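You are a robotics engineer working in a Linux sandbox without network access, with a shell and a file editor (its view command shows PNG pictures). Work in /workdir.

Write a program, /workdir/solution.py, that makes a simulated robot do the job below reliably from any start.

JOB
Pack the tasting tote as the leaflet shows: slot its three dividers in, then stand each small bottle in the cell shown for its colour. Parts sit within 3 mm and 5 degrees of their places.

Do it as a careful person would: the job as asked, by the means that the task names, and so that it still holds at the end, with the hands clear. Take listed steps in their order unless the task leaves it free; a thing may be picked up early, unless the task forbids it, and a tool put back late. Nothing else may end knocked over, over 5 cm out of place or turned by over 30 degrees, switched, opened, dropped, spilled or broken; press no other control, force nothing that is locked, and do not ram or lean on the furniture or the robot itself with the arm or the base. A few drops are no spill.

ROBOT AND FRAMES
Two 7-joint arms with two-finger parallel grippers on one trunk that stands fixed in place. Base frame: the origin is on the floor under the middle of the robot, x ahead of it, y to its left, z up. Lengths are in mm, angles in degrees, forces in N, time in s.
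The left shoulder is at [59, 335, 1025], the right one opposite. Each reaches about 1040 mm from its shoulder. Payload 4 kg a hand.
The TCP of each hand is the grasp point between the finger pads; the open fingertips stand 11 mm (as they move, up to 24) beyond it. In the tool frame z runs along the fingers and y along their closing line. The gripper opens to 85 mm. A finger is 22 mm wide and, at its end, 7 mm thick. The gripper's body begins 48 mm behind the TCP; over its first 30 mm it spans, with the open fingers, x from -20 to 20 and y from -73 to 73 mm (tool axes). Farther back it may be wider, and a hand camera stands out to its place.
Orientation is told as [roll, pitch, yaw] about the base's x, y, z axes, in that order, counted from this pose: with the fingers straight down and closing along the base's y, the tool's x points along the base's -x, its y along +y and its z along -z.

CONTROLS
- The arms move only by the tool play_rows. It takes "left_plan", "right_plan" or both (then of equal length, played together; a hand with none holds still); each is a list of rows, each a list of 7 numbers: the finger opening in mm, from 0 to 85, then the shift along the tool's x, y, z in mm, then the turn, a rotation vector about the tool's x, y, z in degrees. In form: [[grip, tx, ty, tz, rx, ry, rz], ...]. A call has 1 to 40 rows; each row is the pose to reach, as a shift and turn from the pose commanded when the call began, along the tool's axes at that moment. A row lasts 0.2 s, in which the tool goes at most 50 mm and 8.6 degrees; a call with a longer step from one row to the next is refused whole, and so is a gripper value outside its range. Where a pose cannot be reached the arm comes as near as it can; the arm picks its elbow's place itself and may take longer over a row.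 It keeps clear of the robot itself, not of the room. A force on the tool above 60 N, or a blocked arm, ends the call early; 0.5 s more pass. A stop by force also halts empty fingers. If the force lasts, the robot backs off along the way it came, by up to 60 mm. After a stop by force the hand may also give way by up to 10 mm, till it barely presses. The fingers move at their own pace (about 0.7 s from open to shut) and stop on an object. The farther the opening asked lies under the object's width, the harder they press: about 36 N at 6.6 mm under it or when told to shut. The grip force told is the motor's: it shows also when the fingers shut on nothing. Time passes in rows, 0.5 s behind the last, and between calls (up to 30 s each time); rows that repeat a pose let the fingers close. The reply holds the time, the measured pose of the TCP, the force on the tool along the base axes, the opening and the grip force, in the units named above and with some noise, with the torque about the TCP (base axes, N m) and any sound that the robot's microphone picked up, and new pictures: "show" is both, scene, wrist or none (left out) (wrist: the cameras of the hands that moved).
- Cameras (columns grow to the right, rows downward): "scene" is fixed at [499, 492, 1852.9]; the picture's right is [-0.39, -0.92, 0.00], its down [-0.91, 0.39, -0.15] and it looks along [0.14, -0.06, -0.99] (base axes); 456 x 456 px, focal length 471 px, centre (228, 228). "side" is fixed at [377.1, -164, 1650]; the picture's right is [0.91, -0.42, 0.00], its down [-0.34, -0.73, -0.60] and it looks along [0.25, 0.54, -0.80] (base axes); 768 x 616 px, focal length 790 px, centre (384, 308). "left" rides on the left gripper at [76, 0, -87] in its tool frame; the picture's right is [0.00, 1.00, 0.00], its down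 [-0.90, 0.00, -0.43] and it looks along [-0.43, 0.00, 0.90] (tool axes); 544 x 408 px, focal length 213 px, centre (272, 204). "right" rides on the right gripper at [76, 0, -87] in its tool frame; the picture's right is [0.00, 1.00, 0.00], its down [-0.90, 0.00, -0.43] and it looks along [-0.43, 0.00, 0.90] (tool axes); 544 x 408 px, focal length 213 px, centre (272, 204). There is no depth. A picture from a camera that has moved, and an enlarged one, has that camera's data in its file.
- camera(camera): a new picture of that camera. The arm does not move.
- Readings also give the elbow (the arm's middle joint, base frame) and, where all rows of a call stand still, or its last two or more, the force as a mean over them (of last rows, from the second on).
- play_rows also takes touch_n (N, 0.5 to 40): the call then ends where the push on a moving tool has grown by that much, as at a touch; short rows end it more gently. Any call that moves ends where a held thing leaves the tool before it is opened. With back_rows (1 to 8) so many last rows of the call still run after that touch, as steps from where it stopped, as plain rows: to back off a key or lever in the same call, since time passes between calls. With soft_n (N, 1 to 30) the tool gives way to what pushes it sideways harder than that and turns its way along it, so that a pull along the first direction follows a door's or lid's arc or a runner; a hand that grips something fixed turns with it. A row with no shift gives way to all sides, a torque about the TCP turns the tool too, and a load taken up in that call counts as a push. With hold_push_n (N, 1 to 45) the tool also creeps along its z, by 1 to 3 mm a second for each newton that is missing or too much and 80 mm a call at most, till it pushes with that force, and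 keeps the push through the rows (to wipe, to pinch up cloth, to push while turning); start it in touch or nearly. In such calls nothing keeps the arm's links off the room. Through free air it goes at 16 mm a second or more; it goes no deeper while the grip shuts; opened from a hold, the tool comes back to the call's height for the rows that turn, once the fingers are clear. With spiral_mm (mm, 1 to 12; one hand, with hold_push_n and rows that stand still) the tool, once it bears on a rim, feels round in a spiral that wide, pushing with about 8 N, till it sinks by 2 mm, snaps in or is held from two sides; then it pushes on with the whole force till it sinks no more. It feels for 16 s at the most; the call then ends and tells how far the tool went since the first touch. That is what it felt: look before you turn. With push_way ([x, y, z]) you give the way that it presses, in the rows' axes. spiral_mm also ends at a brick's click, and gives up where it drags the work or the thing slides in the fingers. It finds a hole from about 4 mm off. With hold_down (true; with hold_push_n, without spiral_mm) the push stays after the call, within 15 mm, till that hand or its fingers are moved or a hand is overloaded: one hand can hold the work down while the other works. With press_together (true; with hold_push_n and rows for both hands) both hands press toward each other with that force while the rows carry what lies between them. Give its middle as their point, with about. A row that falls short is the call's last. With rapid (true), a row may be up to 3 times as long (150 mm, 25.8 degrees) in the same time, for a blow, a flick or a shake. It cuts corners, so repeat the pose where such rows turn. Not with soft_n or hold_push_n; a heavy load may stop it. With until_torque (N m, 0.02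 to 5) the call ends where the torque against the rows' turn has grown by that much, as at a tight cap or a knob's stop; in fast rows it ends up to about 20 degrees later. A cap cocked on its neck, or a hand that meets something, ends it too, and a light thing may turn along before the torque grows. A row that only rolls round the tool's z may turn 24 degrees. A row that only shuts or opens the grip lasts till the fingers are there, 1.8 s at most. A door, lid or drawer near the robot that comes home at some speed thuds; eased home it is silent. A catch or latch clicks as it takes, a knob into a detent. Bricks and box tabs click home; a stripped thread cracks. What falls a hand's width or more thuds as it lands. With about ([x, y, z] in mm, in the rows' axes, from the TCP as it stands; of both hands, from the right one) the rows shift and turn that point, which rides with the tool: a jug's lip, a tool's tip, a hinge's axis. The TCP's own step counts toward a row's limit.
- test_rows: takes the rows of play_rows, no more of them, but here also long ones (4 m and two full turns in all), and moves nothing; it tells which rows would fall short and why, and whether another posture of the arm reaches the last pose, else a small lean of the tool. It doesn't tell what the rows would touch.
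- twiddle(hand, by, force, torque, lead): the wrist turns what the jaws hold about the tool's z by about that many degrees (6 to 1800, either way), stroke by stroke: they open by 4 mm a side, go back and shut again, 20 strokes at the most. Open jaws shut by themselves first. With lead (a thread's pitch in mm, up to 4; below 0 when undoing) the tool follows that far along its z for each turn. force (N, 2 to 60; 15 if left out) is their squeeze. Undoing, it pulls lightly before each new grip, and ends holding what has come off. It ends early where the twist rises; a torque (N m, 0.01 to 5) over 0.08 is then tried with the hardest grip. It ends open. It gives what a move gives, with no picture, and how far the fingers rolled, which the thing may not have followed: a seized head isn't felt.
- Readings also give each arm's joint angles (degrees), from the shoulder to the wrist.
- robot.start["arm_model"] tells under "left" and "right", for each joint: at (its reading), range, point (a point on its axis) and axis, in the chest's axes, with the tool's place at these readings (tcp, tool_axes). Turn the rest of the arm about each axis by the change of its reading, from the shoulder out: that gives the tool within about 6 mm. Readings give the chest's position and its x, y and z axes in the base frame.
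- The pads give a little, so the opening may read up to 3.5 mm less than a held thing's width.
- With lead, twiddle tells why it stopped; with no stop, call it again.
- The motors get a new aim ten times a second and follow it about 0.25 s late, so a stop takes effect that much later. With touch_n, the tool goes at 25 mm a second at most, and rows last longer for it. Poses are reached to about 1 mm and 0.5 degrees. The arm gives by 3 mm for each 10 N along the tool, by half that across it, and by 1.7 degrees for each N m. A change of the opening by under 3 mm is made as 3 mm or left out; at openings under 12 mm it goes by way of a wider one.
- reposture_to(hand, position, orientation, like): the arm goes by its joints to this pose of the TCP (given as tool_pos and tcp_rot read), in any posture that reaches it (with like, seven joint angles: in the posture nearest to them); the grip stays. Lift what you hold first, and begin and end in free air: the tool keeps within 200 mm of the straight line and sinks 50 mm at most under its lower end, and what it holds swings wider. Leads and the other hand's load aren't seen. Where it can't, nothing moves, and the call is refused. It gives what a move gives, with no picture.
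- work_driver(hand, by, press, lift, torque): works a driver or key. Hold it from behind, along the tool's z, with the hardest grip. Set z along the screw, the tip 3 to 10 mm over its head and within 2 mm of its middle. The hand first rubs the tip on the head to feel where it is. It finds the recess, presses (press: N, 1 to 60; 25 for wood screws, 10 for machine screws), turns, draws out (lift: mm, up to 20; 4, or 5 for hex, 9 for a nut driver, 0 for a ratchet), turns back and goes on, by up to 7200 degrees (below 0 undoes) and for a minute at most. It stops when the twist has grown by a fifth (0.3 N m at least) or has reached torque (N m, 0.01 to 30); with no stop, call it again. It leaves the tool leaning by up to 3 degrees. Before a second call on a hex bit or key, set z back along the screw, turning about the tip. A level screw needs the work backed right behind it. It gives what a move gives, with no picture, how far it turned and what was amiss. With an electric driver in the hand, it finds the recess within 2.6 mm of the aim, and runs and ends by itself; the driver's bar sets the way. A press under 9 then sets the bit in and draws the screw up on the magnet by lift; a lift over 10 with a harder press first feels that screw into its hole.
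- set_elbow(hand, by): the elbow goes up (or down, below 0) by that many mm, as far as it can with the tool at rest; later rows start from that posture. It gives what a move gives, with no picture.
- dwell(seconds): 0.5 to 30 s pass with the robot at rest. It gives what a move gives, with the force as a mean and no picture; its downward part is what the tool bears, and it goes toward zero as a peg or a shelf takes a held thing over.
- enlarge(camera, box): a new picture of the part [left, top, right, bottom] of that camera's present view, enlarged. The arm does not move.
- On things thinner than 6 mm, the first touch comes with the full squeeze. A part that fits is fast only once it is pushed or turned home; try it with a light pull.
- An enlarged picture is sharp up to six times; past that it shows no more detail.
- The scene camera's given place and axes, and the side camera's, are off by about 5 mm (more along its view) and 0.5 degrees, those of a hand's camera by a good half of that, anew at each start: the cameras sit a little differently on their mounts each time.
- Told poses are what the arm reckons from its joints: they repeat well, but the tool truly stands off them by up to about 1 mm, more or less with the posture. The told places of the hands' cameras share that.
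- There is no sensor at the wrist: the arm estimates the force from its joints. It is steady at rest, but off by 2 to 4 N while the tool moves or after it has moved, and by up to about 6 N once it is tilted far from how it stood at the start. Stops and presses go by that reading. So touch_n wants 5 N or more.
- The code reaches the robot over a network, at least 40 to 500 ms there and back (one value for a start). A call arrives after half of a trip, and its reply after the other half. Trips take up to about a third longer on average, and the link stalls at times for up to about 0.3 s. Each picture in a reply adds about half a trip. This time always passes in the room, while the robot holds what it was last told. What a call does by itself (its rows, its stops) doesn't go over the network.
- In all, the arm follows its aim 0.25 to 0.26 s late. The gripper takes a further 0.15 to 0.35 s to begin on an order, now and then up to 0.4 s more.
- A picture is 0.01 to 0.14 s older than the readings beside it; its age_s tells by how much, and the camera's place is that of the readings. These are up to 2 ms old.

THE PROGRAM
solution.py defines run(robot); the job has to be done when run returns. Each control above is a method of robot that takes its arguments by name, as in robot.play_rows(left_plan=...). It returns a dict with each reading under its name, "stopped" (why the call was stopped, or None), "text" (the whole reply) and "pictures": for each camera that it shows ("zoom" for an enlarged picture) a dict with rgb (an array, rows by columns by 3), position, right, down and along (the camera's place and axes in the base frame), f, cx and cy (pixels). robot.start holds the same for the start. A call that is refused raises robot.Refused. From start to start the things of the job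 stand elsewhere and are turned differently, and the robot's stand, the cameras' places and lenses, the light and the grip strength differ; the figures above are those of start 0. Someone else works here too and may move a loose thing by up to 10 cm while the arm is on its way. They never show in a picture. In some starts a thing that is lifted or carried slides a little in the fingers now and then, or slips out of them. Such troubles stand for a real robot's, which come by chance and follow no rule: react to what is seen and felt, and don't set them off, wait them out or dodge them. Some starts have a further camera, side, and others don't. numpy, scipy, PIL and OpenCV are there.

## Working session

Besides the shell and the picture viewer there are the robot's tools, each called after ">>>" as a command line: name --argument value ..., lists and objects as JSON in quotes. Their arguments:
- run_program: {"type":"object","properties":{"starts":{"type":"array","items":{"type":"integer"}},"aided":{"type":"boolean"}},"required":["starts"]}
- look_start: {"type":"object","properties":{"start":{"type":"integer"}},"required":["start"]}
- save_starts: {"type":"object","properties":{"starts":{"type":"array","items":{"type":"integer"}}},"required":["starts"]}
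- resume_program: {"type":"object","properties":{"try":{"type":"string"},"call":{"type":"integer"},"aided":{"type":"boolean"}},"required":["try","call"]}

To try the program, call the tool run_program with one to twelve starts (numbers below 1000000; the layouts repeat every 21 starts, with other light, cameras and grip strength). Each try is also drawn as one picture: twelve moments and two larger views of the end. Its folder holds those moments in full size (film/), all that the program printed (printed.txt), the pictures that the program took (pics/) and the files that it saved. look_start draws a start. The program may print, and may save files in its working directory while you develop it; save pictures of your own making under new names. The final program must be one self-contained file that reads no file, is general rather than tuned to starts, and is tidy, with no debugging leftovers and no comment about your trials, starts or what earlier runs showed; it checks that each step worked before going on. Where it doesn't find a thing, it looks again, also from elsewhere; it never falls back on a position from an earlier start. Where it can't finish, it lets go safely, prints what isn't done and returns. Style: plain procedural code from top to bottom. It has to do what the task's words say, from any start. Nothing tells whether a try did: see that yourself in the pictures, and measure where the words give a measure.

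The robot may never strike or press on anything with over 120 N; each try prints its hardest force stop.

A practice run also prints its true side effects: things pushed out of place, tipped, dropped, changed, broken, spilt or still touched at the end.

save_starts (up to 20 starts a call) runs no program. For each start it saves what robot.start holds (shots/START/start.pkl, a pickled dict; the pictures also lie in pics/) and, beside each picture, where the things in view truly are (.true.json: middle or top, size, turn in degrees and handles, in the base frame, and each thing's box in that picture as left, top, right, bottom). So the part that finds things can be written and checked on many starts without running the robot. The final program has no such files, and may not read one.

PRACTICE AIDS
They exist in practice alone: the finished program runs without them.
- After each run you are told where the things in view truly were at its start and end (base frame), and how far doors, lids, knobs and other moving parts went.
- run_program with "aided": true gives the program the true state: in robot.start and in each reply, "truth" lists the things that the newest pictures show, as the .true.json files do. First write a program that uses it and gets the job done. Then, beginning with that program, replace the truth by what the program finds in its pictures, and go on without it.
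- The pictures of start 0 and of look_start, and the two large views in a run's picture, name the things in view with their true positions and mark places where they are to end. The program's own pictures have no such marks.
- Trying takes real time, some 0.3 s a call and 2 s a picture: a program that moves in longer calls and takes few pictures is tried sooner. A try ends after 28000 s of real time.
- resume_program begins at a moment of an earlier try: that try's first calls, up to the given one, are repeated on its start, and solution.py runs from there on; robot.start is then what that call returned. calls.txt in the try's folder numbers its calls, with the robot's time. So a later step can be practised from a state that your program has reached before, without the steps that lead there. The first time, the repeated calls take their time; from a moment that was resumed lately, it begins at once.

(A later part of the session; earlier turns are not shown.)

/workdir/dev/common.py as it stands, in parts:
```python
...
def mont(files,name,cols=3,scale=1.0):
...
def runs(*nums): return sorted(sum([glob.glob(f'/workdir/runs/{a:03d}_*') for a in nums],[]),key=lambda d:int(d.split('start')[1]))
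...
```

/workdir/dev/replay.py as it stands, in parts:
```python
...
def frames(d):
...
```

```bash
cd /workdir; cat dev/p3_cam.py
```

```text
# ---------------------------------------------------------------- pictures

def camera_pose(picture):
    pose = frame(*picture["position"])
    axes = np.array([picture["right"], picture["down"], picture["along"]]).T
    pose[:3, :3] = Rotation.from_matrix(axes).as_matrix()
    return pose


def look(w, hand, around=None):
    """Take a picture with a hand's camera, enlarged so that it just holds the given points."""
    if around is None:
        return make_view(w, hand, w.robot.camera(camera=hand)["pictures"][hand])
    first = w.robot.start["pictures"][hand]
    q = apply(np.linalg.inv(w.hands[hand].pose @ w.hands[hand].camera), around)
    pixels = q[:, :2] / np.maximum(q[:, 2:], 1) * first["f"] + (first["cx"], first["cy"])
    full = np.array(first["rgb"].shape[1::-1], float)
    half = full / 2 * np.clip((np.ptp(pixels, axis=0) / full).max(), 1 / 6, 1)
    middle = np.clip((pixels.min(0) + pixels.max(0)) / 2, half, full - half)
    reply = w.robot.enlarge(camera=hand, box=np.r_[middle - half, middle + half].tolist())
    return make_view(w, hand, reply["pictures"]["zoom"])


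def make_view(w, hand, picture):
    worker = w.hands["left"]
    return SimpleNamespace(
        hand=w.hands[hand], rgb=picture["rgb"].astype(np.float32), told=camera_pose(picture), f=picture["f"],
        centre=np.array([picture["cx"], picture["cy"]]) - 0.5, paints=None,
        fingers=placed(worker.pose, hand_balls(worker.width)))


def eye_pose(view):
    return view.told @ view.hand.mount


def project(view, points):
    """The pixels of points, and the points in the camera's frame."""
    q = apply(np.linalg.inv(eye_pose(view)), points)
    return q[..., :2] / np.maximum(q[..., 2:], 1) * view.f + view.centre, q


def inside(view, pixels, margin=0):
    return ((pixels >= margin) & (pixels <= np.array(view.rgb.shape[1::-1]) - 1 - margin)).all(-1)


def sample(image, pixels):
    """The image's values at an array of pixels (rows, columns, 2)."""
    return cv2.remap(image, pixels.astype(np.float32), None, cv2.INTER_LINEAR, borderMode=cv2.BORDER_REPLICATE)


def bounds(thing, margin):
    """The corners of a box around a thing."""
    x, y, z = EXTENT[thing.kind]
    return apply(where(thing), [(i * (x + margin), j * (y + margin), k)
                                for i in (-1, 1) for j in (-1, 1) for k in (-margin / 2, z + margin / 2)])


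# ---------------------------------------------------------------- finding things by colour

def balance(view):
    """Take a camera's colour gains from the table top, the bluer part of the work area."""
    pixels, _ = project(view, np.mgrid[X_RANGE[0]:X_RANGE[1]:10, Y_RANGE[0]:Y_RANGE[1]:10, TABLE:TABLE + 1]
                        .reshape(3, -1).T)
    colours = sample(view.rgb, pixels[None, inside(view, pixels)])[0]
    blueness = (colours[:, 2] - colours[:, 0]) / (colours.sum(1) + 60)
    view.hand.gain = np.array(PAINTS["table"][0]) / np.median(colours[blueness > np.percentile(blueness, 40)], 0)


def tint(rgb):
    """Two measures of hue and a weak one of brightness."""
    return np.log(np.asarray(rgb, np.float32) + 10) @ np.float32([[1, 0, 0.1], [-1, -1, 0.1], [0, 1, 0.1]])


def paint(view, names):
    """For each pixel, how likely it shows one of the named paints."""
    if view.paints is None:
        seen = tint(cv2.GaussianBlur(view.rgb, None, 0.7) * view.hand.gain)
        miss = np.array([np.min([((seen - t) ** 2).sum(-1) for t in tint(shades)], 0)
                         for shades in PAINTS.values()])
        odds = np.exp((miss.min(0) - miss) / 0.01)
        view.paints = dict(zip(PAINTS, odds / odds.sum(0)))
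    return sum(view.paints[name] for name in names)


def likeness(views, marks, poses):
    """For each pose, how well the marks (points, paints) fall on their paints."""
    score = np.zeros(len(poses))
    for view in views:
        into = (np.linalg.inv(eye_pose(view)) @ poses)[:, :3].astype(np.float32)
        for points, names in marks:
            q = into @ np.c_[points, np.ones(len(points))].T.astype(np.float32)
            u, v = (q[:, :2] / np.maximum(q[:, 2:], 1) * view.f + view.centre[:, None] + 1.5).astype(int).swapaxes(0, 1)
            image = np.pad(paint(view, names), 1, constant_values=0.4)
            score += image[v.clip(0, image.shape[0] - 1), u.clip(0, image.shape[1] - 1)].sum(1)
    return score / len(views) / sum(len(points) for points, _ in marks)


def pose_grid(xs, ys, z, yaws):
    poses = np.array([frame(z=z, yaw=yaw) for yaw in yaws])[None].repeat(len(xs) * len(ys), 0)
    poses[:, :, :2, 3] = np.stack(np.meshgrid(xs, ys), -1).reshape(-1, 1, 2)
    return poses.reshape(-1, 4, 4)


def climb(views, marks, pose, spread):
    """Improve a pose by trying ever smaller changes. Returns the score and the pose."""
    random = np.random.default_rng(0)
    for scale in (1, 0.7, 0.5, 0.35, 0.25, 0.15):
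        steps = random.normal(size=(300, 6)) * spread * scale
        scores = likeness(views, marks, pose @ nudge(steps))
        pose = pose @ nudge(steps[np.argsort(scores)[-15:]].mean(0))
    return likeness(views, marks, pose[None])[0], pose


def search(views, marks, poses, spread=(6, 6, 0, 0, 0, 5)):
    """The best score and pose, starting from a list of rough poses."""
    scores = likeness(views, marks, poses)
    found = []
    for _ in range(4):
        best = poses[np.argmax(scores)]
        found.append(climb(views, marks, best, np.array(spread)))
        scores[(np.linalg.norm(poses[:, :3, 3] - best[:3, 3], axis=1) < 25)
               & (np.abs(poses[:, :3, :3] - best[:3, :3]).max((1, 2)) < 0.5)] = 0
    return max(found, key=lambda f: f[0])


def ring(radius, z, count=8):
    angles = np.arange(count) * 2 * np.pi / count
    return np.c_[radius * np.cos(angles), radius * np.sin(angles), np.full(count, z)]


def border(corners, step):
    """Points along a closed polygon."""
    corners = np.array(corners, float)
    return np.vstack([np.linspace(a, b, int(np.ceil(np.linalg.norm(b - a) / step)), endpoint=False)
                      for a, b in zip(corners, np.roll(corners, -1, 0))])


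def rectangle(x, y, z):
    return [(-x, -y, z), (x, -y, z), (x, y, z), (-x, y, z)]


def marks(w, thing):
    """Points on a thing, each with the paints that may show there."""
    if thing.kind == "bottle":
        return [(np.vstack([ring(9, 184), ring(8, 168, 4), ring(8, 150, 4)]), [thing.colour]),
                (ring(21, 108), [thing.colour, "dark"]), (ring(18, 20), [thing.colour, "dark", "paper"])]
    if thing.kind in OUTLINE:
        middle = np.array([0, 0, EXTENT[thing.kind][2] / 2])
        edge = border([(x, 0, z) for x, z in OUTLINE[thing.kind]], 45)
        return [(np.vstack([middle + (edge - middle) * 0.92, middle + (edge[::2] - middle) * 0.55]), ["board"])]
    x, y, z = (TOTE_X, TOTE_Y, TOTE_Z) if thing.kind == "tote" else EXTENT["stand"]
    carried = [part for part in w.parts if part.on is thing]
    names = ["wood"] + ["board"] * bool(carried)
    names += [name for part in carried if part.kind == "bottle" for name in (part.colour, "dark")]
    found = [(np.vstack([border(rectangle(x - 3, y - 3, z), 30), border(rectangle(x - 4, y - 4, 4), 60),
                         rectangle(x / 2, y / 2, z)]), list(set(names)))]
    for part in carried:
        points, names = marks(w, part)[0]
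        found.append((apply(part.pose, points[points[:, 2] > z]), names))
    return found


# ---------------------------------------------------------------- measuring things by their edges

def line(a, b):
    a, b = np.array(a, float), np.array(b, float)
    count = max(3, int(np.linalg.norm(b - a) / 2.5))
    return a + (b - a) * ((np.arange(count) + 1) / (count + 1))[:, None]


def prism_edges(corners, depth, eye):
    """The edges of a convex prism that face the eye."""
    corners, depth = np.array(corners, float), np.array(depth, float)
    following = np.roll(corners, -1, 0)
    outward = np.cross(following - corners, depth)
    outward *= np.sign(((corners - corners.mean(0)) * outward).sum(1))[:, None]
    side_seen = ((eye - corners) * outward).sum(1) > 0
    edges = []
    for shift, face_seen in ((0, (eye - corners[0]) @ depth < 0), (depth, (eye - corners[0] - depth) @ depth > 0)):
        edges += [line(a + shift, b + shift) for a, b, seen in zip(corners, following, side_seen) if seen or face_seen]
    if np.linalg.norm(depth) > 10:
        edges += [line(a, a + depth) for a, seen in zip(corners, side_seen ^ np.roll(side_seen, 1)) if seen]
    return edges


def bottle_edges(eye):
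    """The top of the cap, the sides of cap and body, and the body's round ends where they stand out."""
    towards, distance = np.arctan2(eye[1], eye[0]), np.hypot(eye[0], eye[1])
    edges = [ring(CAP_R, 185, 32)]
    for radius, low, high in ((CAP_R, 143, 185), (BODY_R, 6, 100)):
        half = np.arccos(min(1, radius / distance))
        for angle in (towards - half, towards + half) if half > 0.6 else ():
            x, y = radius * np.cos(angle), radius * np.sin(angle)
            edges.append(line((x, y, low), (x, y, high)))
    half = np.arccos(min(1, BODY_R / distance))
    arcs = [(1.5, np.linspace(-half, half, 20))] if half > 0.6 else []
    if eye[2] - 105 > 3 * distance:
        arcs.append((103, np.linspace(half, 2 * np.pi - half, 40)))
    return edges + [np.c_[BODY_R * np.cos(towards + a), BODY_R * np.sin(towards + a), z + 0 * a] for z, a in arcs]


def edges(kind, eye):
    """A thing's edges as rows of points in its own frame, as seen from the eye."""
    if kind == "bottle":
        return bottle_edges(eye)
    if kind in OUTLINE:
        slots = [line((x + side, np.copysign(2, eye[1]), low), (x + side, np.copysign(2, eye[1]), high))
                 for x, low, high in SLOTS[kind] for side in (-2.6, 2.6)]
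        return prism_edges([(x, -2, z) for x, z in OUTLINE[kind]], (0, 4, 0), eye) + slots * bool(abs(eye[1]) > 60)
    x, y, z = (TOTE_X, TOTE_Y, TOTE_Z) if kind == "tote" else EXTENT["stand"]
    return prism_edges(rectangle(x, y, 0), (0, 0, z), eye)


def leverage(view, pose, points, normals):
    """How far edge points move across their edges, in pixels, as the thing and as the camera moves."""
    _, q = project(view, apply(pose, points))
    pull = np.c_[normals, -(normals * q[:, :2]).sum(1) / q[:, 2]] * (view.f / q[:, 2:])
    own = pull @ eye_pose(view)[:3, :3].T @ pose[:3, :3]
    return np.c_[own, np.radians(np.cross(points, own))], -np.c_[pull, np.radians(np.cross(q, pull))]


def scan(w, view, thing, pieces, reach):
    """Read the contrast across the visible edges of pieces that move with a thing, up to reach mm away."""
    pose, eye = where(thing), eye_pose(view)[:3, 3]
    scale = view.f / np.linalg.norm(apply(pose, (0, 0, EXTENT[thing.kind][2] / 2)) - eye)
    steps = np.arange(-int(2 * reach * scale) - 8, int(2 * reach * scale) + 9) / 2
    rows = []
    for piece in pieces:
        place = where(piece)
        lines = [apply(place, e) for e in edges(piece.kind, apply(np.linalg.inv(place), eye))]
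        blocked = hidden(eye, np.vstack(lines), surroundings(w, piece, with_held=True), view.fingers)
        for points, unseen in zip(lines, np.split(blocked, np.cumsum([len(e) for e in lines]))):
            pixels, q = project(view, points)
            along = np.gradient(pixels, axis=0)
            length = np.linalg.norm(along, axis=1)
            seen = ~unseen & inside(view, pixels, 3) & (q[:, 2] > 30) & (length > 0.5 * scale)
            if seen.sum() < 3:
                continue
            normals = along[seen, ::-1] * (1, -1) / length[seen, None]
            colours = sample(view.rgb, pixels[seen, None] + steps[:, None] * normals[:, None])
            slope = gaussian_filter1d(uniform_filter1d(colours, 3, axis=0), 2, axis=1, order=1)
            contrast = 2 * np.linalg.norm(slope, axis=2) / (colours.mean((1, 2))[:, None] + 25)
            rows.append((apply(np.linalg.inv(pose), points[seen]), normals, (normals * pixels[seen]).sum(1), contrast))
    if not rows:
        return None
    points, normals, levels, contrast = (np.concatenate(column) for column in zip(*rows))
    return SimpleNamespace(view=view, points=points, normals=normals, levels=levels, contrast=contrast,
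                           steps=steps, scale=scale)


def lock_on(w, views, thing, pieces, spread):
    """Move a thing, within the spread, to where most of its edges lie on edges in the pictures."""
    spread = np.array(spread, float)
    lever = np.array([1, 1, 1, 2, 2, 1.6])
    axes = [np.linspace(-s, s, 2 * int(np.ceil(s * k)) + 1) for s, k in zip(spread, lever)]
    tries = np.stack(np.meshgrid(*axes), -1).reshape(-1, 6)
    score = -1e-3 * np.abs(tries).sum(1)
    for found in filter(None, (scan(w, view, thing, pieces, (spread * lever).sum()) for view in views)):
        strength = gaussian_filter1d(found.contrast / (found.contrast + 0.06), found.scale, axis=1)
        shifts = tries @ leverage(found.view, where(thing), found.points, found.normals)[0].T
        columns = np.rint(2 * (shifts - found.steps[0])).astype(int).clip(0, len(found.steps) - 1)
        score += strength[np.arange(len(strength)), columns].sum(1)
    thing.pose = thing.pose @ nudge(tries[np.argmax(score)])


def match(found):
    """Shift each scanned point's level onto the nearest clear edge, and weigh it."""
    c = found.contrast
    peaks = (c[:, 1:-1] > c[:, :-2]) & (c[:, 1:-1] >= c[:, 2:]) & (c[:, 1:-1] > 0.02)
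    appeal = peaks * np.sqrt(c[:, 1:-1]) * np.exp(-0.5 * (found.steps[1:-1] / (1 + found.scale)) ** 2)
    k = appeal.argmax(1) + 1
    before, peak, after = (c[np.arange(len(c)), k + i] for i in (-1, 0, 1))
    part = ((after - before) / np.maximum(2 * (2 * peak - before - after), 1e-9)).clip(-0.5, 0.5)
    found.levels = found.levels + found.steps[k] + part / 2
    found.weights = peaks.any(1) * peak / (peak + 0.03)
    return found


def adjust(thing, matches, first, doubt, mounts=()):
    """Least squares for a thing's pose, and for some hands' camera mounts, near their first values.

    Returns the share of the edge points that fit, and the remaining doubt in the pose."""
    prior = 1 / np.maximum(np.r_[doubt, np.tile(MOUNT_DOUBT, len(mounts))], 1e-4) ** 2
    for softness in (6, 3, 1.5, 1, 1, 1):
        normal = np.diag(prior)
        gain = -prior * np.concatenate([offset(first, thing.pose)] + [offset(np.eye(4), h.mount) for h in mounts])
        fitting = []
        for found in matches:
            pose, noise = where(thing), 0.4 + 0.3 * found.scale
            miss = (found.levels - (project(found.view, apply(pose, found.points))[0] * found.normals).sum(1)) / noise
            by_thing, by_camera = leverage(found.view, pose, found.points, found.normals)
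            rows = np.hstack([by_thing] + [by_camera * (h is found.view.hand) for h in mounts]) / noise
            weights = 0.1 * found.weights / (1 + (miss / softness) ** 2)
            normal += rows.T @ (rows * weights[:, None])
            gain += rows.T @ (miss * weights)
            fitting.append((np.abs(miss) < 1.5) & (found.weights > 0))
        step = np.linalg.solve(normal, gain)
        thing.pose = thing.pose @ nudge(step[:6])
        for k, hand in enumerate(mounts):
            hand.mount = hand.mount @ nudge(step[6 * k + 6:6 * k + 12])
    share = np.concatenate(fitting).mean() if matches else 0.0
    return share, np.sqrt(np.diag(np.linalg.inv(normal))[:6])


def measure(w, views, thing, spread, pieces=None):
    """Fit a thing to its edges. The spread tells how far it may be off, along and about its axes."""
    pieces = pieces or [thing]
    lock_on(w, views, thing, pieces, spread)
    first = thing.pose
    for _ in range(3):
        matches = [match(found) for found in (scan(w, view, thing, pieces, 2) for view in views) if found]
        share, doubt = adjust(thing, matches, first, spread)
    return SimpleNamespace(share=share, doubt=doubt, matches=matches)
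```

```bash
cd /workdir; cat dev/p2_move.py; cat dev/aided_job.py
```

```text
# ---------------------------------------------------------------- moving

def note(w, reply):
    """Keep the newest readings."""
    for hand in ("left", "right"):
        if hand + "_tool_pos" in reply:
            pose = frame(*reply[hand + "_tool_pos"])
            turn = Rotation.from_euler("xyz", reply[hand + "_tcp_rot"], degrees=True)
            pose[:3, :3] = turn.as_matrix() @ np.diag([-1.0, 1, -1])
            w.pose[hand] = pose
            w.width[hand] = reply[hand + "_grip_width"]


def move(w, path, grip, hand="left", speed=40.0, **options):
    """Go through the poses on straight lines. Returns why the arm stopped short, or None."""
    steps, last = [], w.aim[hand]
    for goal in path:
        d = offset(last, goal)
        n = int(np.ceil(max(np.linalg.norm(d[:3]) / speed, np.linalg.norm(d[3:]) / 8, 0.5)))
        steps += [last @ nudge(d * (k + 1) / n) for k in range(n)]
        last = goal
    while steps:
        rows = []
        while steps and len(rows) < 39 and (not rows or np.linalg.norm(rows[-1][4:]) < 150):
            last = steps.pop(0)
            rows.append([float(grip), *offset(w.aim[hand], last).tolist()])
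        reply = w.robot.play_rows(**{hand + "_plan": rows + rows[-1:]}, **options)
        note(w, reply)
        lag = offset(last, w.pose[hand])
        short = np.linalg.norm(lag[:3]) > 6 or np.linalg.norm(lag[3:]) > 2.5
        if reply["stopped"] or short:
            w.aim[hand] = w.pose[hand]
            return reply["stopped"] or "the pose is out of reach"
        w.aim[hand] = last @ nudge(lag * 0.4)
    return None


def set_grip(w, grip):
    """Open or shut the left fingers where they are. Returns the opening."""
    note(w, w.robot.play_rows(left_plan=[[float(grip), 0, 0, 0, 0, 0, 0]] * 3))
    return w.width["left"]


def swing(start, goal):
    """Poses from start to goal that never turn the wrist through the back."""
    turn = heading(goal) - heading(start)
    if abs(turn) < 100:
        return [goal]
    middle = frame(yaw=turn / 2) @ start
    middle[:3, 3] = (start[:3, 3] + goal[:3, 3]) / 2
    return [middle, goal]


def unwind(w, hand, point, azimuth, lean):
    """From the start posture, rise and turn the last joint back to the middle of its range."""
    joint = w.robot.start["arm_model"][hand]
    start = w.pose[hand]
    side = SHOULDER * (1, 1 if hand == "left" else -1, 1)
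    wound = bearing(side, start[:3, 3]) + joint["at"][6] * np.sign(joint["axis"][6][2])
    wound += wrap(heading(start) - wound)
    top = np.array([start[0, 3], start[1, 3], max(start[2, 3], w.table + 340)])
    path = [raised(start, top[2] - start[2, 3])]
    for t in np.arange(1, 7) / 6:
        path.append(hand_pose(top + t * (point - top), wound + t * (azimuth - wound),
                              lean * max(0, 2 * t - 1)))
    stopped = move(w, path, 85, hand)
    if stopped:
        raise Trouble(f"the {hand} hand did not get to its place: {stopped}")


# ---------------------------------------------------------------- planning

def wrist_offset(pose):
    return pose[:3, 3] - WRIST * pose[:3, 2] - SHOULDER


def within_reach(pose):
    """The pose, drawn level towards the shoulder as far as the arm's length demands."""
    d = wrist_offset(pose)
    level = np.hypot(d[0], d[1])
    excess = max(0.0, level - np.sqrt(MAX_STRETCH ** 2 - d[2] ** 2))
    return frame(*(-d[:2] * excess / level)) @ pose


def strain(pose):
    """A cost for postures near the arm's limits, with the elbow up."""
    d = wrist_offset(pose)
    length = min(np.linalg.norm(d), UPPER_ARM + FOREARM - 1)
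    inner = np.arccos(np.clip((FOREARM ** 2 + length ** 2 - UPPER_ARM ** 2) / (2 * FOREARM * length), -1, 1))
    slope = np.arcsin(np.clip(d[2] / length, -1, 1)) - inner
    forearm = np.r_[d[:2] / np.hypot(d[0], d[1]) * np.cos(slope), np.sin(slope)]
    bend = np.degrees(np.arccos(np.clip(forearm @ pose[:3, 2], -1, 1)))
    twist = abs(wrap(heading(pose) - bearing((0, 0), d)))
    return (max(0, length - 700) * 0.15 + max(0, 330 - length) * 0.3 + max(0, 25 - bend)
            + max(0, bend - 105) * 3 + max(0, twist - 100) + twist * 0.03)


def surroundings(w, without=None):
    """The solids of all that stands on the table."""
    things = [("tote", w.tote), ("stand", w.stand)]
    things += [(p.kind, where(w, p)) for p in w.parts if p is not without and p.state != "held"]
    return [s for kind, pose in things if pose is not None for s in solids(kind, pose)]


def where(w, part):
    if part.state == "packed":
        return w.tote @ part.seat
    return w.pose["left"] @ part.in_hand if part.state == "held" else part.pose


def column(pose, straight, top):
    """Poses from one straight upwards, then on to the height top, within reach. None if it isn't."""
    heights = np.r_[0, min(20, straight), np.linspace(straight, max(straight, top - pose[2, 3]), 5)]
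    poses = [within_reach(raised(pose, h)) for h in heights]
    return poses if np.allclose(poses[2][:2, 3], pose[:2, 3]) else None


def column_cost(w, poses, kind, grasp, opening, obstacles):
    """How poor a column is for the open hand, and for the hand with the part above its first poses."""
    if poses is None:
        return np.inf
    hand, part = hand_balls(opening), placed(np.linalg.inv(grasp), part_balls(kind))
    gap = clearance(np.vstack([placed(p, hand) for p in poses]), obstacles)
    if gap < 1.5:
        return np.inf
    drawn = np.linalg.norm(poses[-1][:2, 3] - poses[0][:2, 3])
    if drawn > 1 and clearance(np.vstack([placed(p, part) for p in poses[2:]]), obstacles) < 4:
        return np.inf
    return (max(0, 10 - gap) ** 2 * 0.5 + drawn * 0.3
            + max(strain(poses[0]), strain(poses[-1])) + 0.5 * strain(poses[2]))


def grasps(kind):
    """The tool's possible poses in a part's frame, each with a cost."""
    if kind == "bottle":
        return [(hand_pose((-2, 0, 185 - depth), 0, lean), 0.5 * abs(lean - 25) + 10 - depth)
                for lean in range(10, 61, 5) for depth in (10, 4)]
    top = np.array(OUTLINE[kind][2:])[::-1]
    return [(hand_pose((x, 0, np.interp(x, *top.T) - depth), 0, lean),
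             0.4 * abs(lean - 5) + 0.3 * abs(x) + 2 * (6 - depth))
            for lean in range(0, 51, 5) for x in (0, -15, 15, -30, 30) for depth in (6, 0)]


def turned_ways(kind, pose):
    """The poses that leave a part looking the same."""
    if kind == "bottle":
        radial = bearing(SHOULDER, pose[:3, 3]) - heading(pose)
        return [pose @ frame(yaw=radial + a) for a in range(-90, 91, 15)]
    ways = [pose, pose @ frame(yaw=180)]
    return [p for p in ways if abs(wrap(heading(p) - bearing(SHOULDER, p[:3, 3]))) < 115]


def entry_height(part):
    """How far above its seat a part hangs just clear of what it goes into."""
    return {"short": TOTE_Z - TOTE_FLOOR, "long": HEIGHT["short"], "bottle": HEIGHT["long"]}[part.kind] + 8


def best_column(w, part, pose, grasp, opening, straight, obstacles):
    """The cheapest column over a place, as (cost, poses)."""
    top = w.table + 208 + grasp[2, 3]
    columns = [column(way @ grasp, straight, top) for way in turned_ways(part.kind, pose)]
    costs = [column_cost(w, c, part.kind, grasp, opening, obstacles) for c in columns]
    return min(costs), columns[int(np.argmin(costs))]


def plan_part(w, part):
    """Choose one grasp that serves both for taking the part and for setting it in."""
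    obstacles = surroundings(w, without=part)
    best = SimpleNamespace(cost=np.inf)
    for grasp, cost in sorted(grasps(part.kind), key=lambda g: g[1]):
        if cost >= best.cost:
            break
        put_cost, put = best_column(w, part, w.tote @ part.seat, grasp, RELEASE[part.kind],
                                    entry_height(part), obstacles)
        if cost + put_cost < best.cost:
            take_cost, take = best_column(w, part, part.pose, grasp, OPENING[part.kind], 35, obstacles)
            if cost + put_cost + take_cost < best.cost:
                best = SimpleNamespace(cost=cost + put_cost + take_cost, grasp=grasp, take=take, put=put)
    return best


def sync(w, only=None):
    T = w.robot.last.get("truth", [])
    for t in T:
        if 'tote' in t['name']:
            new = tpose(t, 88) @ frame(y=.5)
            if np.linalg.norm(new[:2, 3] - w.tote[:2, 3]) > 3: print('  MOVED tote', w.tote[:2, 3], new[:2, 3], t, len(w.robot.log))
            w.tote = new
    for p in w.parts:
        if p.state != 'waiting': continue
        c = [t for t in T if t['name'] == p.name]
        if not c: continue
        t = min(c, key=lambda t: np.linalg.norm(np.array(t['centre'][:2]) - p.pose[:2, 3]))
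        if p.kind == 'bottle': new = frame(*t['centre'][:2], 740)
        else:
            new = tpose(t, HEIGHT[p.kind]) @ frame(y=-1.3 if t['tilt'] else 0)
            if p.kind == 'short' and len(c) == 1 and np.linalg.norm(new[:2, 3] - p.pose[:2, 3]) > 30: continue
        if np.linalg.norm(new[:2, 3] - p.pose[:2, 3]) > 3: print('  MOVED', p.name, p.pose[:2, 3], t, len(w.robot.log))
        p.pose = new
        if t['tilt'] > 20: p.state = 'fallen'

def tr(w, part):
    c = [t for t in w.robot.last.get("truth", []) if t['name'] == part.name]
    if not c: return None
    at = apply(where(w, part), [0, 0, HEIGHT[part.kind] / 2])
    return min(c, key=lambda t: np.linalg.norm(np.array(t['centre']) - at))

def report(w, part, label):
    t = tr(w, part)
    if t is None: print('   ', label, 'no truth'); return np.zeros(3)
    P = where(w, part)
    d = P[:3, :3].T @ (np.array(t['centre']) - apply(P, [0, 0, HEIGHT[part.kind] / 2]))
    if label in ('in','packed') or np.abs(d).max() > 1.6 or t['tilt'] > 2: print('   ', label, len(w.robot.log), 'off', d.round(1), 'tilt', t['tilt'], 'w', w.width['left'], 'F', w.robot.last.get('left_contact_force'))
    return d

def go(w, goal, grip):
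    st = move(w, swing(w.aim['left'], goal), grip)
    if st: print('  STOP go', st)
    return st

def station_pose(w, grasp):
    pose = frame(z=w.table + 208) @ grasp
    eye = pose @ np.linalg.inv(w.first_pose["left"]) @ camera_pose(w.robot.start["pictures"]["left"])
    ahead = eye[0, 3] - (eye[2, 3] - w.table - TOTE_Z) * eye[0, 2] / eye[2, 2] + 110
    ahead = min(ahead, w.tote[0, 3] - 460)
    return within_reach(frame(*w.tote[:2, 3], 0, -10) @ frame(-ahead) @ pose)

def pack(w, part):
    for attempt in range(3):
        if part.state == 'fallen': return
        plan = plan_part(w, part)
        if plan.cost == np.inf: print('NO PLAN', part.name); return
        before = part.pose
        go(w, plan.take[-1], 85)
        look(w, 'left', bounds('bottle', part.pose, 60) if part.kind == 'bottle' else bounds('stand', w.stand, 15)); sync(w)
        if np.linalg.norm(before[:2, 3] - part.pose[:2, 3]) > 3: continue
        o = OPENING[part.kind]
        st = move(w, plan.take[-2:2:-1] + [raised(plan.take[0], 45)], o if part.kind == 'bottle' else 36)
        look(w, 'left', bounds(part.kind, part.pose, 15)); sync(w)
        if np.linalg.norm(before[:2, 3] - part.pose[:2, 3]) > 3:
            move(w, plan.take[3:], o); continue
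        set_grip(w, o)
        st = move(w, [plan.take[0]], o, speed=5, touch_n=8)
        if st: print('  STOP descent', st)
        report(w, part, 'down')
        set_grip(w, 0)
        part.state, part.in_hand = 'held', np.linalg.inv(w.pose['left']) @ plan.take[0] @ np.linalg.inv(plan.grasp)
        report(w, part, 'gripped')
        st = move(w, plan.take[1:3], 0, speed=10) or move(w, plan.take[3:], 0)
        report(w, part, 'lifted')
        if not st:
            top = plan.take[-1]
            station = station_pose(w, plan.grasp)
            st = go(w, station, 0)
            d = report(w, part, 'station')
        if not st:
            look(w, 'right', bounds(part.kind, where(w, part), 22))
            look(w, 'left', bounds('tote', w.tote, 20)); sync(w)
            seat = w.tote @ part.seat
            way = min(turned_ways(part.kind, seat), key=lambda p: abs(heading(p) - heading(plan.put[0])))
            put = column(way @ plan.grasp, entry_height(part), w.table + 208 + plan.grasp[2, 3]) or plan.put
            st = go(w, put[-1], 0) or move(w, put[-2:1:-1], 0, speed=20)
            d = report(w, part, 'hover')
        if not st:
            look(w, 'left', bounds('tote', w.tote, 20))
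            look(w, 'right', np.vstack([bounds('tote', w.tote, 10), bounds(part.kind, where(w, part), 10)])); sync(w)
            seat = w.tote @ part.seat
            way = min(turned_ways(part.kind, seat), key=lambda p: abs(heading(p) - heading(plan.put[0])))
            if np.abs(d).max() > 2:
                print('  SLID')
                h = HEIGHT[part.kind] - 10
                ang = np.degrees(-d[0] / (h - HEIGHT[part.kind] / 2)) if (tr(w, part) or {'tilt': 0})['tilt'] > 1 else 0
                part.in_hand = part.in_hand @ frame(0 if ang else d[0], 0, d[2]) @ frame(z=h) @ nudge([0, 0, 0, 0, ang, 0]) @ frame(z=-h)
            goal = way @ np.linalg.inv(part.in_hand)
            move(w, [raised(goal, entry_height(part))], 0)
            report(w, part, 'aligned')
            st = move(w, [raised(goal, -3)], 0, speed=5, touch_n=8)
            gap = where(w, part)[2, 3] - seat[2, 3]
            print('    insert', st, 'gap', round(gap, 1)); report(w, part, 'in')
            if gap > 3 and w.width['left'] > 2:
                look(w, 'right', np.vstack([bounds('tote', w.tote, 10), bounds(part.kind, where(w, part), 10)]))
                r = w.robot.play_rows(left_plan=[[0, 0, 0, 0, 0, 0, 0]] * 3, hold_push_n=8, spiral_mm=6, push_way=(-w.pose['left'][2, :3]).tolist())
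                note(w, r); w.aim['left'] = w.pose['left']; print('    spiral', r['text'][:600]); report(w, part, 'spiral')
                gap = where(w, part)[2, 3] - seat[2, 3]
                st = move(w, [raised(w.pose['left'], -gap - 3)], 0, speed=5, touch_n=10)
                gap = where(w, part)[2, 3] - seat[2, 3]
                print('    insert', st, 'gap', round(gap, 1)); report(w, part, 'in')
            if w.width['left'] > 2:
                set_grip(w, RELEASE[part.kind]); part.state = 'packed'
                move(w, [raised(w.pose['left'], 45)], RELEASE[part.kind], speed=20)
                move(w, put[3:], RELEASE[part.kind])
                report(w, part, 'packed')
                return
        print('  LOST', st, w.robot.last['text'][:700])
        w.robot.dwell(seconds=1.5); note(w, w.robot.last)
        look(w, 'right'); look(w, 'scene'); look(w, 'left')
        print('  LOST truth', [t for t in w.robot.last['truth'] if t['name'] == part.name])
        move(w, [within_reach(raised(w.pose['left'], max(0, 1060 - w.pose['left'][2, 3])))], 40)
        part.state = 'waiting'; sync(w)

def run(robot):
    w = SimpleNamespace(robot=robot, pose={}, width={})
    note(w, robot.start)
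    w.aim, w.first_pose = dict(w.pose), dict(w.pose)
    w.table = 740.
    unwind(w, 'right', np.array([540., -350, 1300]), 70, 75)
    unwind(w, 'left', np.array([490., 560, 1200]), 0, 35)
    look(w, 'left'); T = list(robot.last['truth'])
    go(w, hand_pose((490, 150, 1200), 0, 35), 85)
    look(w, 'left'); T += [t for t in robot.last['truth'] if t not in T]
    look(w, 'right'); T += [t for t in robot.last['truth'] if t not in T]
    T = list({(t['name'], tuple(t['centre'])): t for t in T}.values())
    world_from_truth(w, T)
    look(w, 'left', np.array([(x, y, z) for x, z in ((930, 750), (1150, 1000)) for y in (130, 590)]))
    radial = bearing(SHOULDER, w.tote[:3, 3])
    for a in (70, 0, -70):
        go(w, within_reach(frame(*w.tote[:2, 3], 0, radial + a) @ hand_pose((-170, 0, 1010), 0, 35)), 85)
        look(w, 'left', bounds('tote', w.tote, 25)); sync(w)
    look(w, 'left')
    station = station_pose(w, hand_pose((0, 0, 60), 0, 15))
    go(w, station, 50)
    look(w, 'right', bounds('tote', w.tote, 20))
    look(w, 'right', apply(w.pose['left'], [(-50, -50, -50), (50, 50, 30)]))
    look(w, 'left')
    for part in w.parts:
        print(part.name, robot.last.get('time'))
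        pack(w, part)
    go(w, within_reach(frame(w.tote[0, 3] - 100, w.tote[1, 3], 1100) @ hand_pose((0, 0, 0), 0, 30)), 85)
    look(w, 'left', bounds('tote', w.tote, 60))
    look(w, 'right', bounds('tote', w.tote, 60))
```

```bash
cd /workdir; cat dev/common.py dev/recorder.py dev/replay.py dev/t_search.py dev/truthworld.py
```

```text
import pickle, json, numpy as np, cv2, glob, os
from PIL import Image
def load(s): return pickle.load(open(f'/workdir/shots/{s}/start.pkl','rb'))
def truth(s):
    T={}
    for f in glob.glob(f'/workdir/shots/{s}/pics/*.true.json'):
        for t in json.load(open(f))['things']:
            T[(t['name'],tuple(t['centre']))]=t
    return list(T.values())
def save(name,img): Image.fromarray(np.asarray(img).astype(np.uint8)).save('/workdir/dev/'+name)
def mont(files,name,cols=3,scale=1.0):
    ims=[cv2.imread(f)[...,::-1] if isinstance(f,str) else f for f in files]
    h=max(i.shape[0] for i in ims); w=max(i.shape[1] for i in ims)
    out=[]
    for f,i in zip(files,ims):
        o=np.zeros((h,w,3),np.uint8); o[:i.shape[0],:i.shape[1]]=i
        if scale!=1: o=cv2.resize(o,None,fx=scale,fy=scale,interpolation=cv2.INTER_AREA if scale<1 else cv2.INTER_CUBIC)
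        if isinstance(f,str): cv2.putText(o,os.path.basename(f)[:-4],(5,18),0,0.6,(255,0,255),1)
        out.append(o)
    while len(out)%cols: out.append(np.zeros_like(out[0]))
    save(name,np.vstack([np.hstack(out[i:i+cols]) for i in range(0,len(out),cols)]))
def rec(run):
    d=glob.glob(f'/workdir/runs/{run:03d}_*')[0] if isinstance(run,int) else run
    L=pickle.load(open(d+'/rec.pkl','rb'))
    for e in L:
        for p in e['r'].get('pictures',{}).values(): p['rgb']=cv2.imdecode(p['rgb'],-1)
    return L
def runs(*nums): return sorted(sum([glob.glob(f'/workdir/runs/{a:03d}_*') for a in nums],[]),key=lambda d:int(d.split('start')[1]))
def pics(L): return [(i,e['kw']['camera'],list(e['r']['pictures'].values())[0]) for i,e in enumerate(L) if e['name'] in('camera','enlarge')]


import inspect as _inspect, pickle as _pickle
class _Recorder:
    def __init__(self, robot):
        self._r = robot; self.Refused = robot.Refused; self.start = robot.start; self.log = []; self.last = robot.start
        self._add('start', {}, robot.start, '')
    def _add(self, name, kw, reply, tag):
        r = dict(reply)
        if 'pictures' in r:
            r['pictures'] = {k: {**p, 'rgb': cv2.imencode('.png', np.ascontiguousarray(p['rgb']))[1]} for k, p in r['pictures'].items()}
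        self.log.append(dict(name=name, kw=kw, r=r, tag=tag))
    def save(self):
        _pickle.dump(self.log, open('rec.pkl', 'wb'))
    def __getattr__(self, name):
        f = getattr(self._r, name)
        def call(**kw):
            tag = '<'.join(fr.function for fr in _inspect.stack(0)[1:6])
            reply = f(**kw); self.last = reply
            self._add(name, kw, reply, tag)
            return reply
        return call
_run = run
def run(robot):
    rec = _Recorder(robot)
    try:
        _run(rec)
    finally:
        rec.save()
from common import *
import time,sys
exec(open('p1_base.py').read()+open('p3_cam.py').read())
NAMES={'raspberry':'red','rosehip':'orange','dandelion':'yellow','gooseberry':'green','blueberry':'blue','elderberry':'purple'}
def tpose(t): return frame(t['centre'][0],t['centre'][1],t['centre'][2]-t['size'][2]/2,t['yaw'])
def rnote(w,r):
    for n,h in w.hands.items():
        if n+'_tool_pos' in r:
            h.pose=frame(*r[n+'_tool_pos']); h.pose[:3,:3]=Rotation.from_euler('xyz',r[n+'_tcp_rot'],degrees=True).as_matrix()@np.diag([-1.,1,-1]); h.width=r[n+'_grip_width']
def new_world():
    w=SimpleNamespace(hands={n:SimpleNamespace(name=n,on=None,mount=np.eye(4)) for n in('left','right')})
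    w.tote=SimpleNamespace(kind='tote',pose=None,on=None); w.stand=SimpleNamespace(kind='stand',pose=None,on=None); w.parts=[]
    return w
def frames(d):
    L=rec(d); w=new_world(); out=[]; known={}
    for i,e in enumerate(L):
        rnote(w,e['r'])
        T=e['r'].get('truth',[])
        for n in {t['name'] for t in T}:
            ts=[t for t in T if t['name']==n]
            if n=='short divider' and len(ts)==1 and len(known.get(n,[]))==2:
                ts=ts+[max(known[n],key=lambda k:np.linalg.norm(np.array(k['centre'])-ts[0]['centre']))]
            known[n]=ts
        if e['name'] in('camera','enlarge') and e['kw']['camera'] in w.hands:
            v=make_view(w,e['kw']['camera'],list(e['r']['pictures'].values())[0]); v.i=i; v.T=[t for ts in known.values() for t in ts]; v.tag=e['tag']; v.full=e['name']=='camera'; v.tool=w.hands['left'].pose; v.width=w.hands['left'].width
            out.append(v)
    return L,w,out
def tget(v,key): return [t for t in v.T if key in t['name']]
def draw(w,v,things,matches=(),s=1):
    im=cv2.resize(v.rgb.astype(np.uint8),None,fx=s,fy=s,interpolation=cv2.INTER_CUBIC)
    for t in things:
        f=scan(w,v,t,[t],1)
        if f:
            for u in project(v,apply(where(t),f.points))[0]: cv2.circle(im,tuple(((u+.5)*s-.5).round().astype(int).tolist()),0 if s<2 else 1,(0,255,255),-1)
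    return im
from replay import *
ims=[]
for d in runs(8,9,10):
    L,w,V=frames(d); t0=time.time()
    vs=V[:2]; balance(vs[1]); balance(V[2])
    xs,ys=np.arange(*X_RANGE,12),np.arange(*Y_RANGE,12)
    s,P=search(vs,marks(w,w.tote),pose_grid(xs,ys,TABLE,range(0,180,12))); w.tote.pose=P
    e=offset(tpose(tget(V[2],'tote')[0]),P); out=f'{d.split("start")[1]:3s} tote {s:.2f} {e[0]:4.0f}{e[1]:4.0f}{wrap(e[5],180):4.0f}'
    for k,y in (('short',-45),('short',0),('long',45)): w.parts.append(SimpleNamespace(kind=k,on=w.stand,pose=frame(0,y,8)@nudge([0,0,0,-2,0,0])))
    s,P=search(vs,marks(w,w.stand),pose_grid(xs,ys,TABLE,range(0,360,15))); w.stand.pose=P
    e=offset(tpose(tget(V[2],'long')[0]),where(w.parts[2])@frame(y=2)); out+=f' | stand {s:.2f} {e[0]:4.0f}{e[1]:4.0f}{e[5]:4.0f} |'
    for n,c in NAMES.items():
        b=SimpleNamespace(kind='bottle',colour=c,on=None,pose=None); w.parts.append(b)
        s,P=search(vs,marks(w,b),pose_grid(np.arange(*X_RANGE,7),np.arange(*Y_RANGE,7),TABLE,[0]),(4,4,0,0,0,0)); b.pose=P
        out+=f' {c[:3]} {s:.2f} {np.linalg.norm(P[:2,3]-tget(V[2],n)[0]["centre"][:2]):3.0f}'
    print(out,round(time.time()-t0,1),w.hands['left'].gain.round(2),w.hands['right'].gain.round(2))
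NAMES={'raspberry':'red','rosehip':'orange','dandelion':'yellow','gooseberry':'green','blueberry':'blue','elderberry':'purple'}
PLAN=[['purple','green','red'],['yellow','blue','orange']]
def tpose(t,h): return frame(t['centre'][0],t['centre'][1],t['centre'][2]-h/2,t['yaw'])
def world_from_truth(w,T):
    w.table=740.
    w.tote=tpose([t for t in T if 'tote' in t['name']][0],88)@frame(y=.5)
    ds=sorted([t for t in T if t['name']=='short divider'],key=lambda t:t['centre'][1])+[t for t in T if t['name']=='long divider']
    w.parts=[]
    far=1 if (w.tote[:2,0]@(w.tote[:2,3]-SHOULDER[:2]))>0 else -1
    for t,seat in zip(ds,[frame(far*28.5,0,8,90),frame(-far*28.5,0,8,90),frame(0,0,8,0)]):
        k=t['name'].split()[0]
        w.parts.append(SimpleNamespace(kind=k,name=t['name'],pose=tpose(t,HEIGHT[k])@frame(y=-1.3),seat=seat,state='waiting'))
    w.stand=w.parts[1].pose@frame(z=-8)
    for r,row in enumerate(PLAN):
        ps=[]
        for c,col in enumerate(row):
            t=[t for t in T if NAMES.get(t['name'].split()[1])==col][0]
            ps.append(SimpleNamespace(kind='bottle',name=t['name'],colour=col,pose=frame(*t['centre'][:2],740),seat=frame((c-1)*57,28.5-57*r,8),state='waiting'))
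        w.parts+=sorted(ps,key=lambda p:-np.linalg.norm((w.tote@p.seat)[:2,3]-SHOULDER[:2]))
```

```bash
cd /workdir/dev; cat > t_view.py <<'E'
from replay import *
d=runs(9)[int(sys.argv[1])]
L,w,V=frames(d)
idx=[int(a) for a in sys.argv[2:]]
mont([V[i].rgb.astype(np.uint8) for i in idx],'m.png',cols=3)
print(d,[ (i,V[i].hand.name,round(V[i].f)) for i in idx]); print(V[2].T)
E
python t_view.py 1 0 1 2 3 4 5 11 12 13 14 15 16
```

```text
/workdir/runs/009_start3 [(0, 'left', 213), (1, 'left', 213), (2, 'right', 213), (3, 'left', 457), (4, 'left', 432), (5, 'left', 470), (11, 'left', 547), (12, 'left', 403), (13, 'right', 1278), (14, 'left', 387), (15, 'left', 403), (16, 'right', 1278)]
[{'name': 'long divider', 'centre': [653.0, 672.0, 809.0], 'size': [176.0, 4.0, 122.0], 'yaw': 18.0, 'tilt': 2, 'foot_top_z': [748.0, 870.0]}, {'name': 'small rosehip bottle', 'centre': [732.0, -72.0, 832.0], 'size': [49.0, 49.0, 185.0], 'yaw': -163.0, 'tilt': 0, 'foot_top_z': [740.0, 925.0]}, {'name': 'tasting tote', 'centre': [750.0, 389.0, 784.0], 'size': [211.0, 131.0, 88.0], 'yaw': 121.0, 'tilt': 0, 'foot_top_z': [740.0, 828.0]}, {'name': 'short divider', 'centre': [668.0, 629.0, 798.0], 'size': [119.0, 4.0, 100.0], 'yaw': 18.0, 'tilt': 2, 'foot_top_z': [748.0, 848.0]}, {'name': 'short divider', 'centre': [682.0, 586.0, 798.0], 'size': [119.0, 4.0, 100.0], 'yaw': 18.0, 'tilt': 2, 'foot_top_z': [748.0, 848.0]}, {'name': 'small raspberry bottle', 'centre': [571.0, 67.0, 832.0], 'size': [49.0, 49.0, 185.0], 'yaw': 10.0, 'tilt': 0, 'foot_top_z': [740.0, 925.0]}, {'name': 'small gooseberry bottle', 'centre': [748.0, 127.0, 832.0], 'size': [49.0, 49.0, 185.0], 'yaw': 122.0, 'tilt': 0, 'foot_top_z': [740.0, 925.0]}, {'name': 'small elderberry bottle', 'centre': [582.0, -93.0, 832.0], 'size':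 [49.0, 49.0, 185.0], 'yaw': 77.0, 'tilt': 0, 'foot_top_z': [740.0, 925.0]}, {'name': 'small dandelion bottle', 'centre': [570.0, 295.0, 832.0], 'size': [49.0, 49.0, 185.0], 'yaw': 94.0, 'tilt': 0, 'foot_top_z': [740.0, 925.0]}, {'name': 'small blueberry bottle', 'centre': [539.0, 487.0, 832.0], 'size': [49.0, 49.0, 185.0], 'yaw': 101.0, 'tilt': 0, 'foot_top_z': [740.0, 925.0]}]
```

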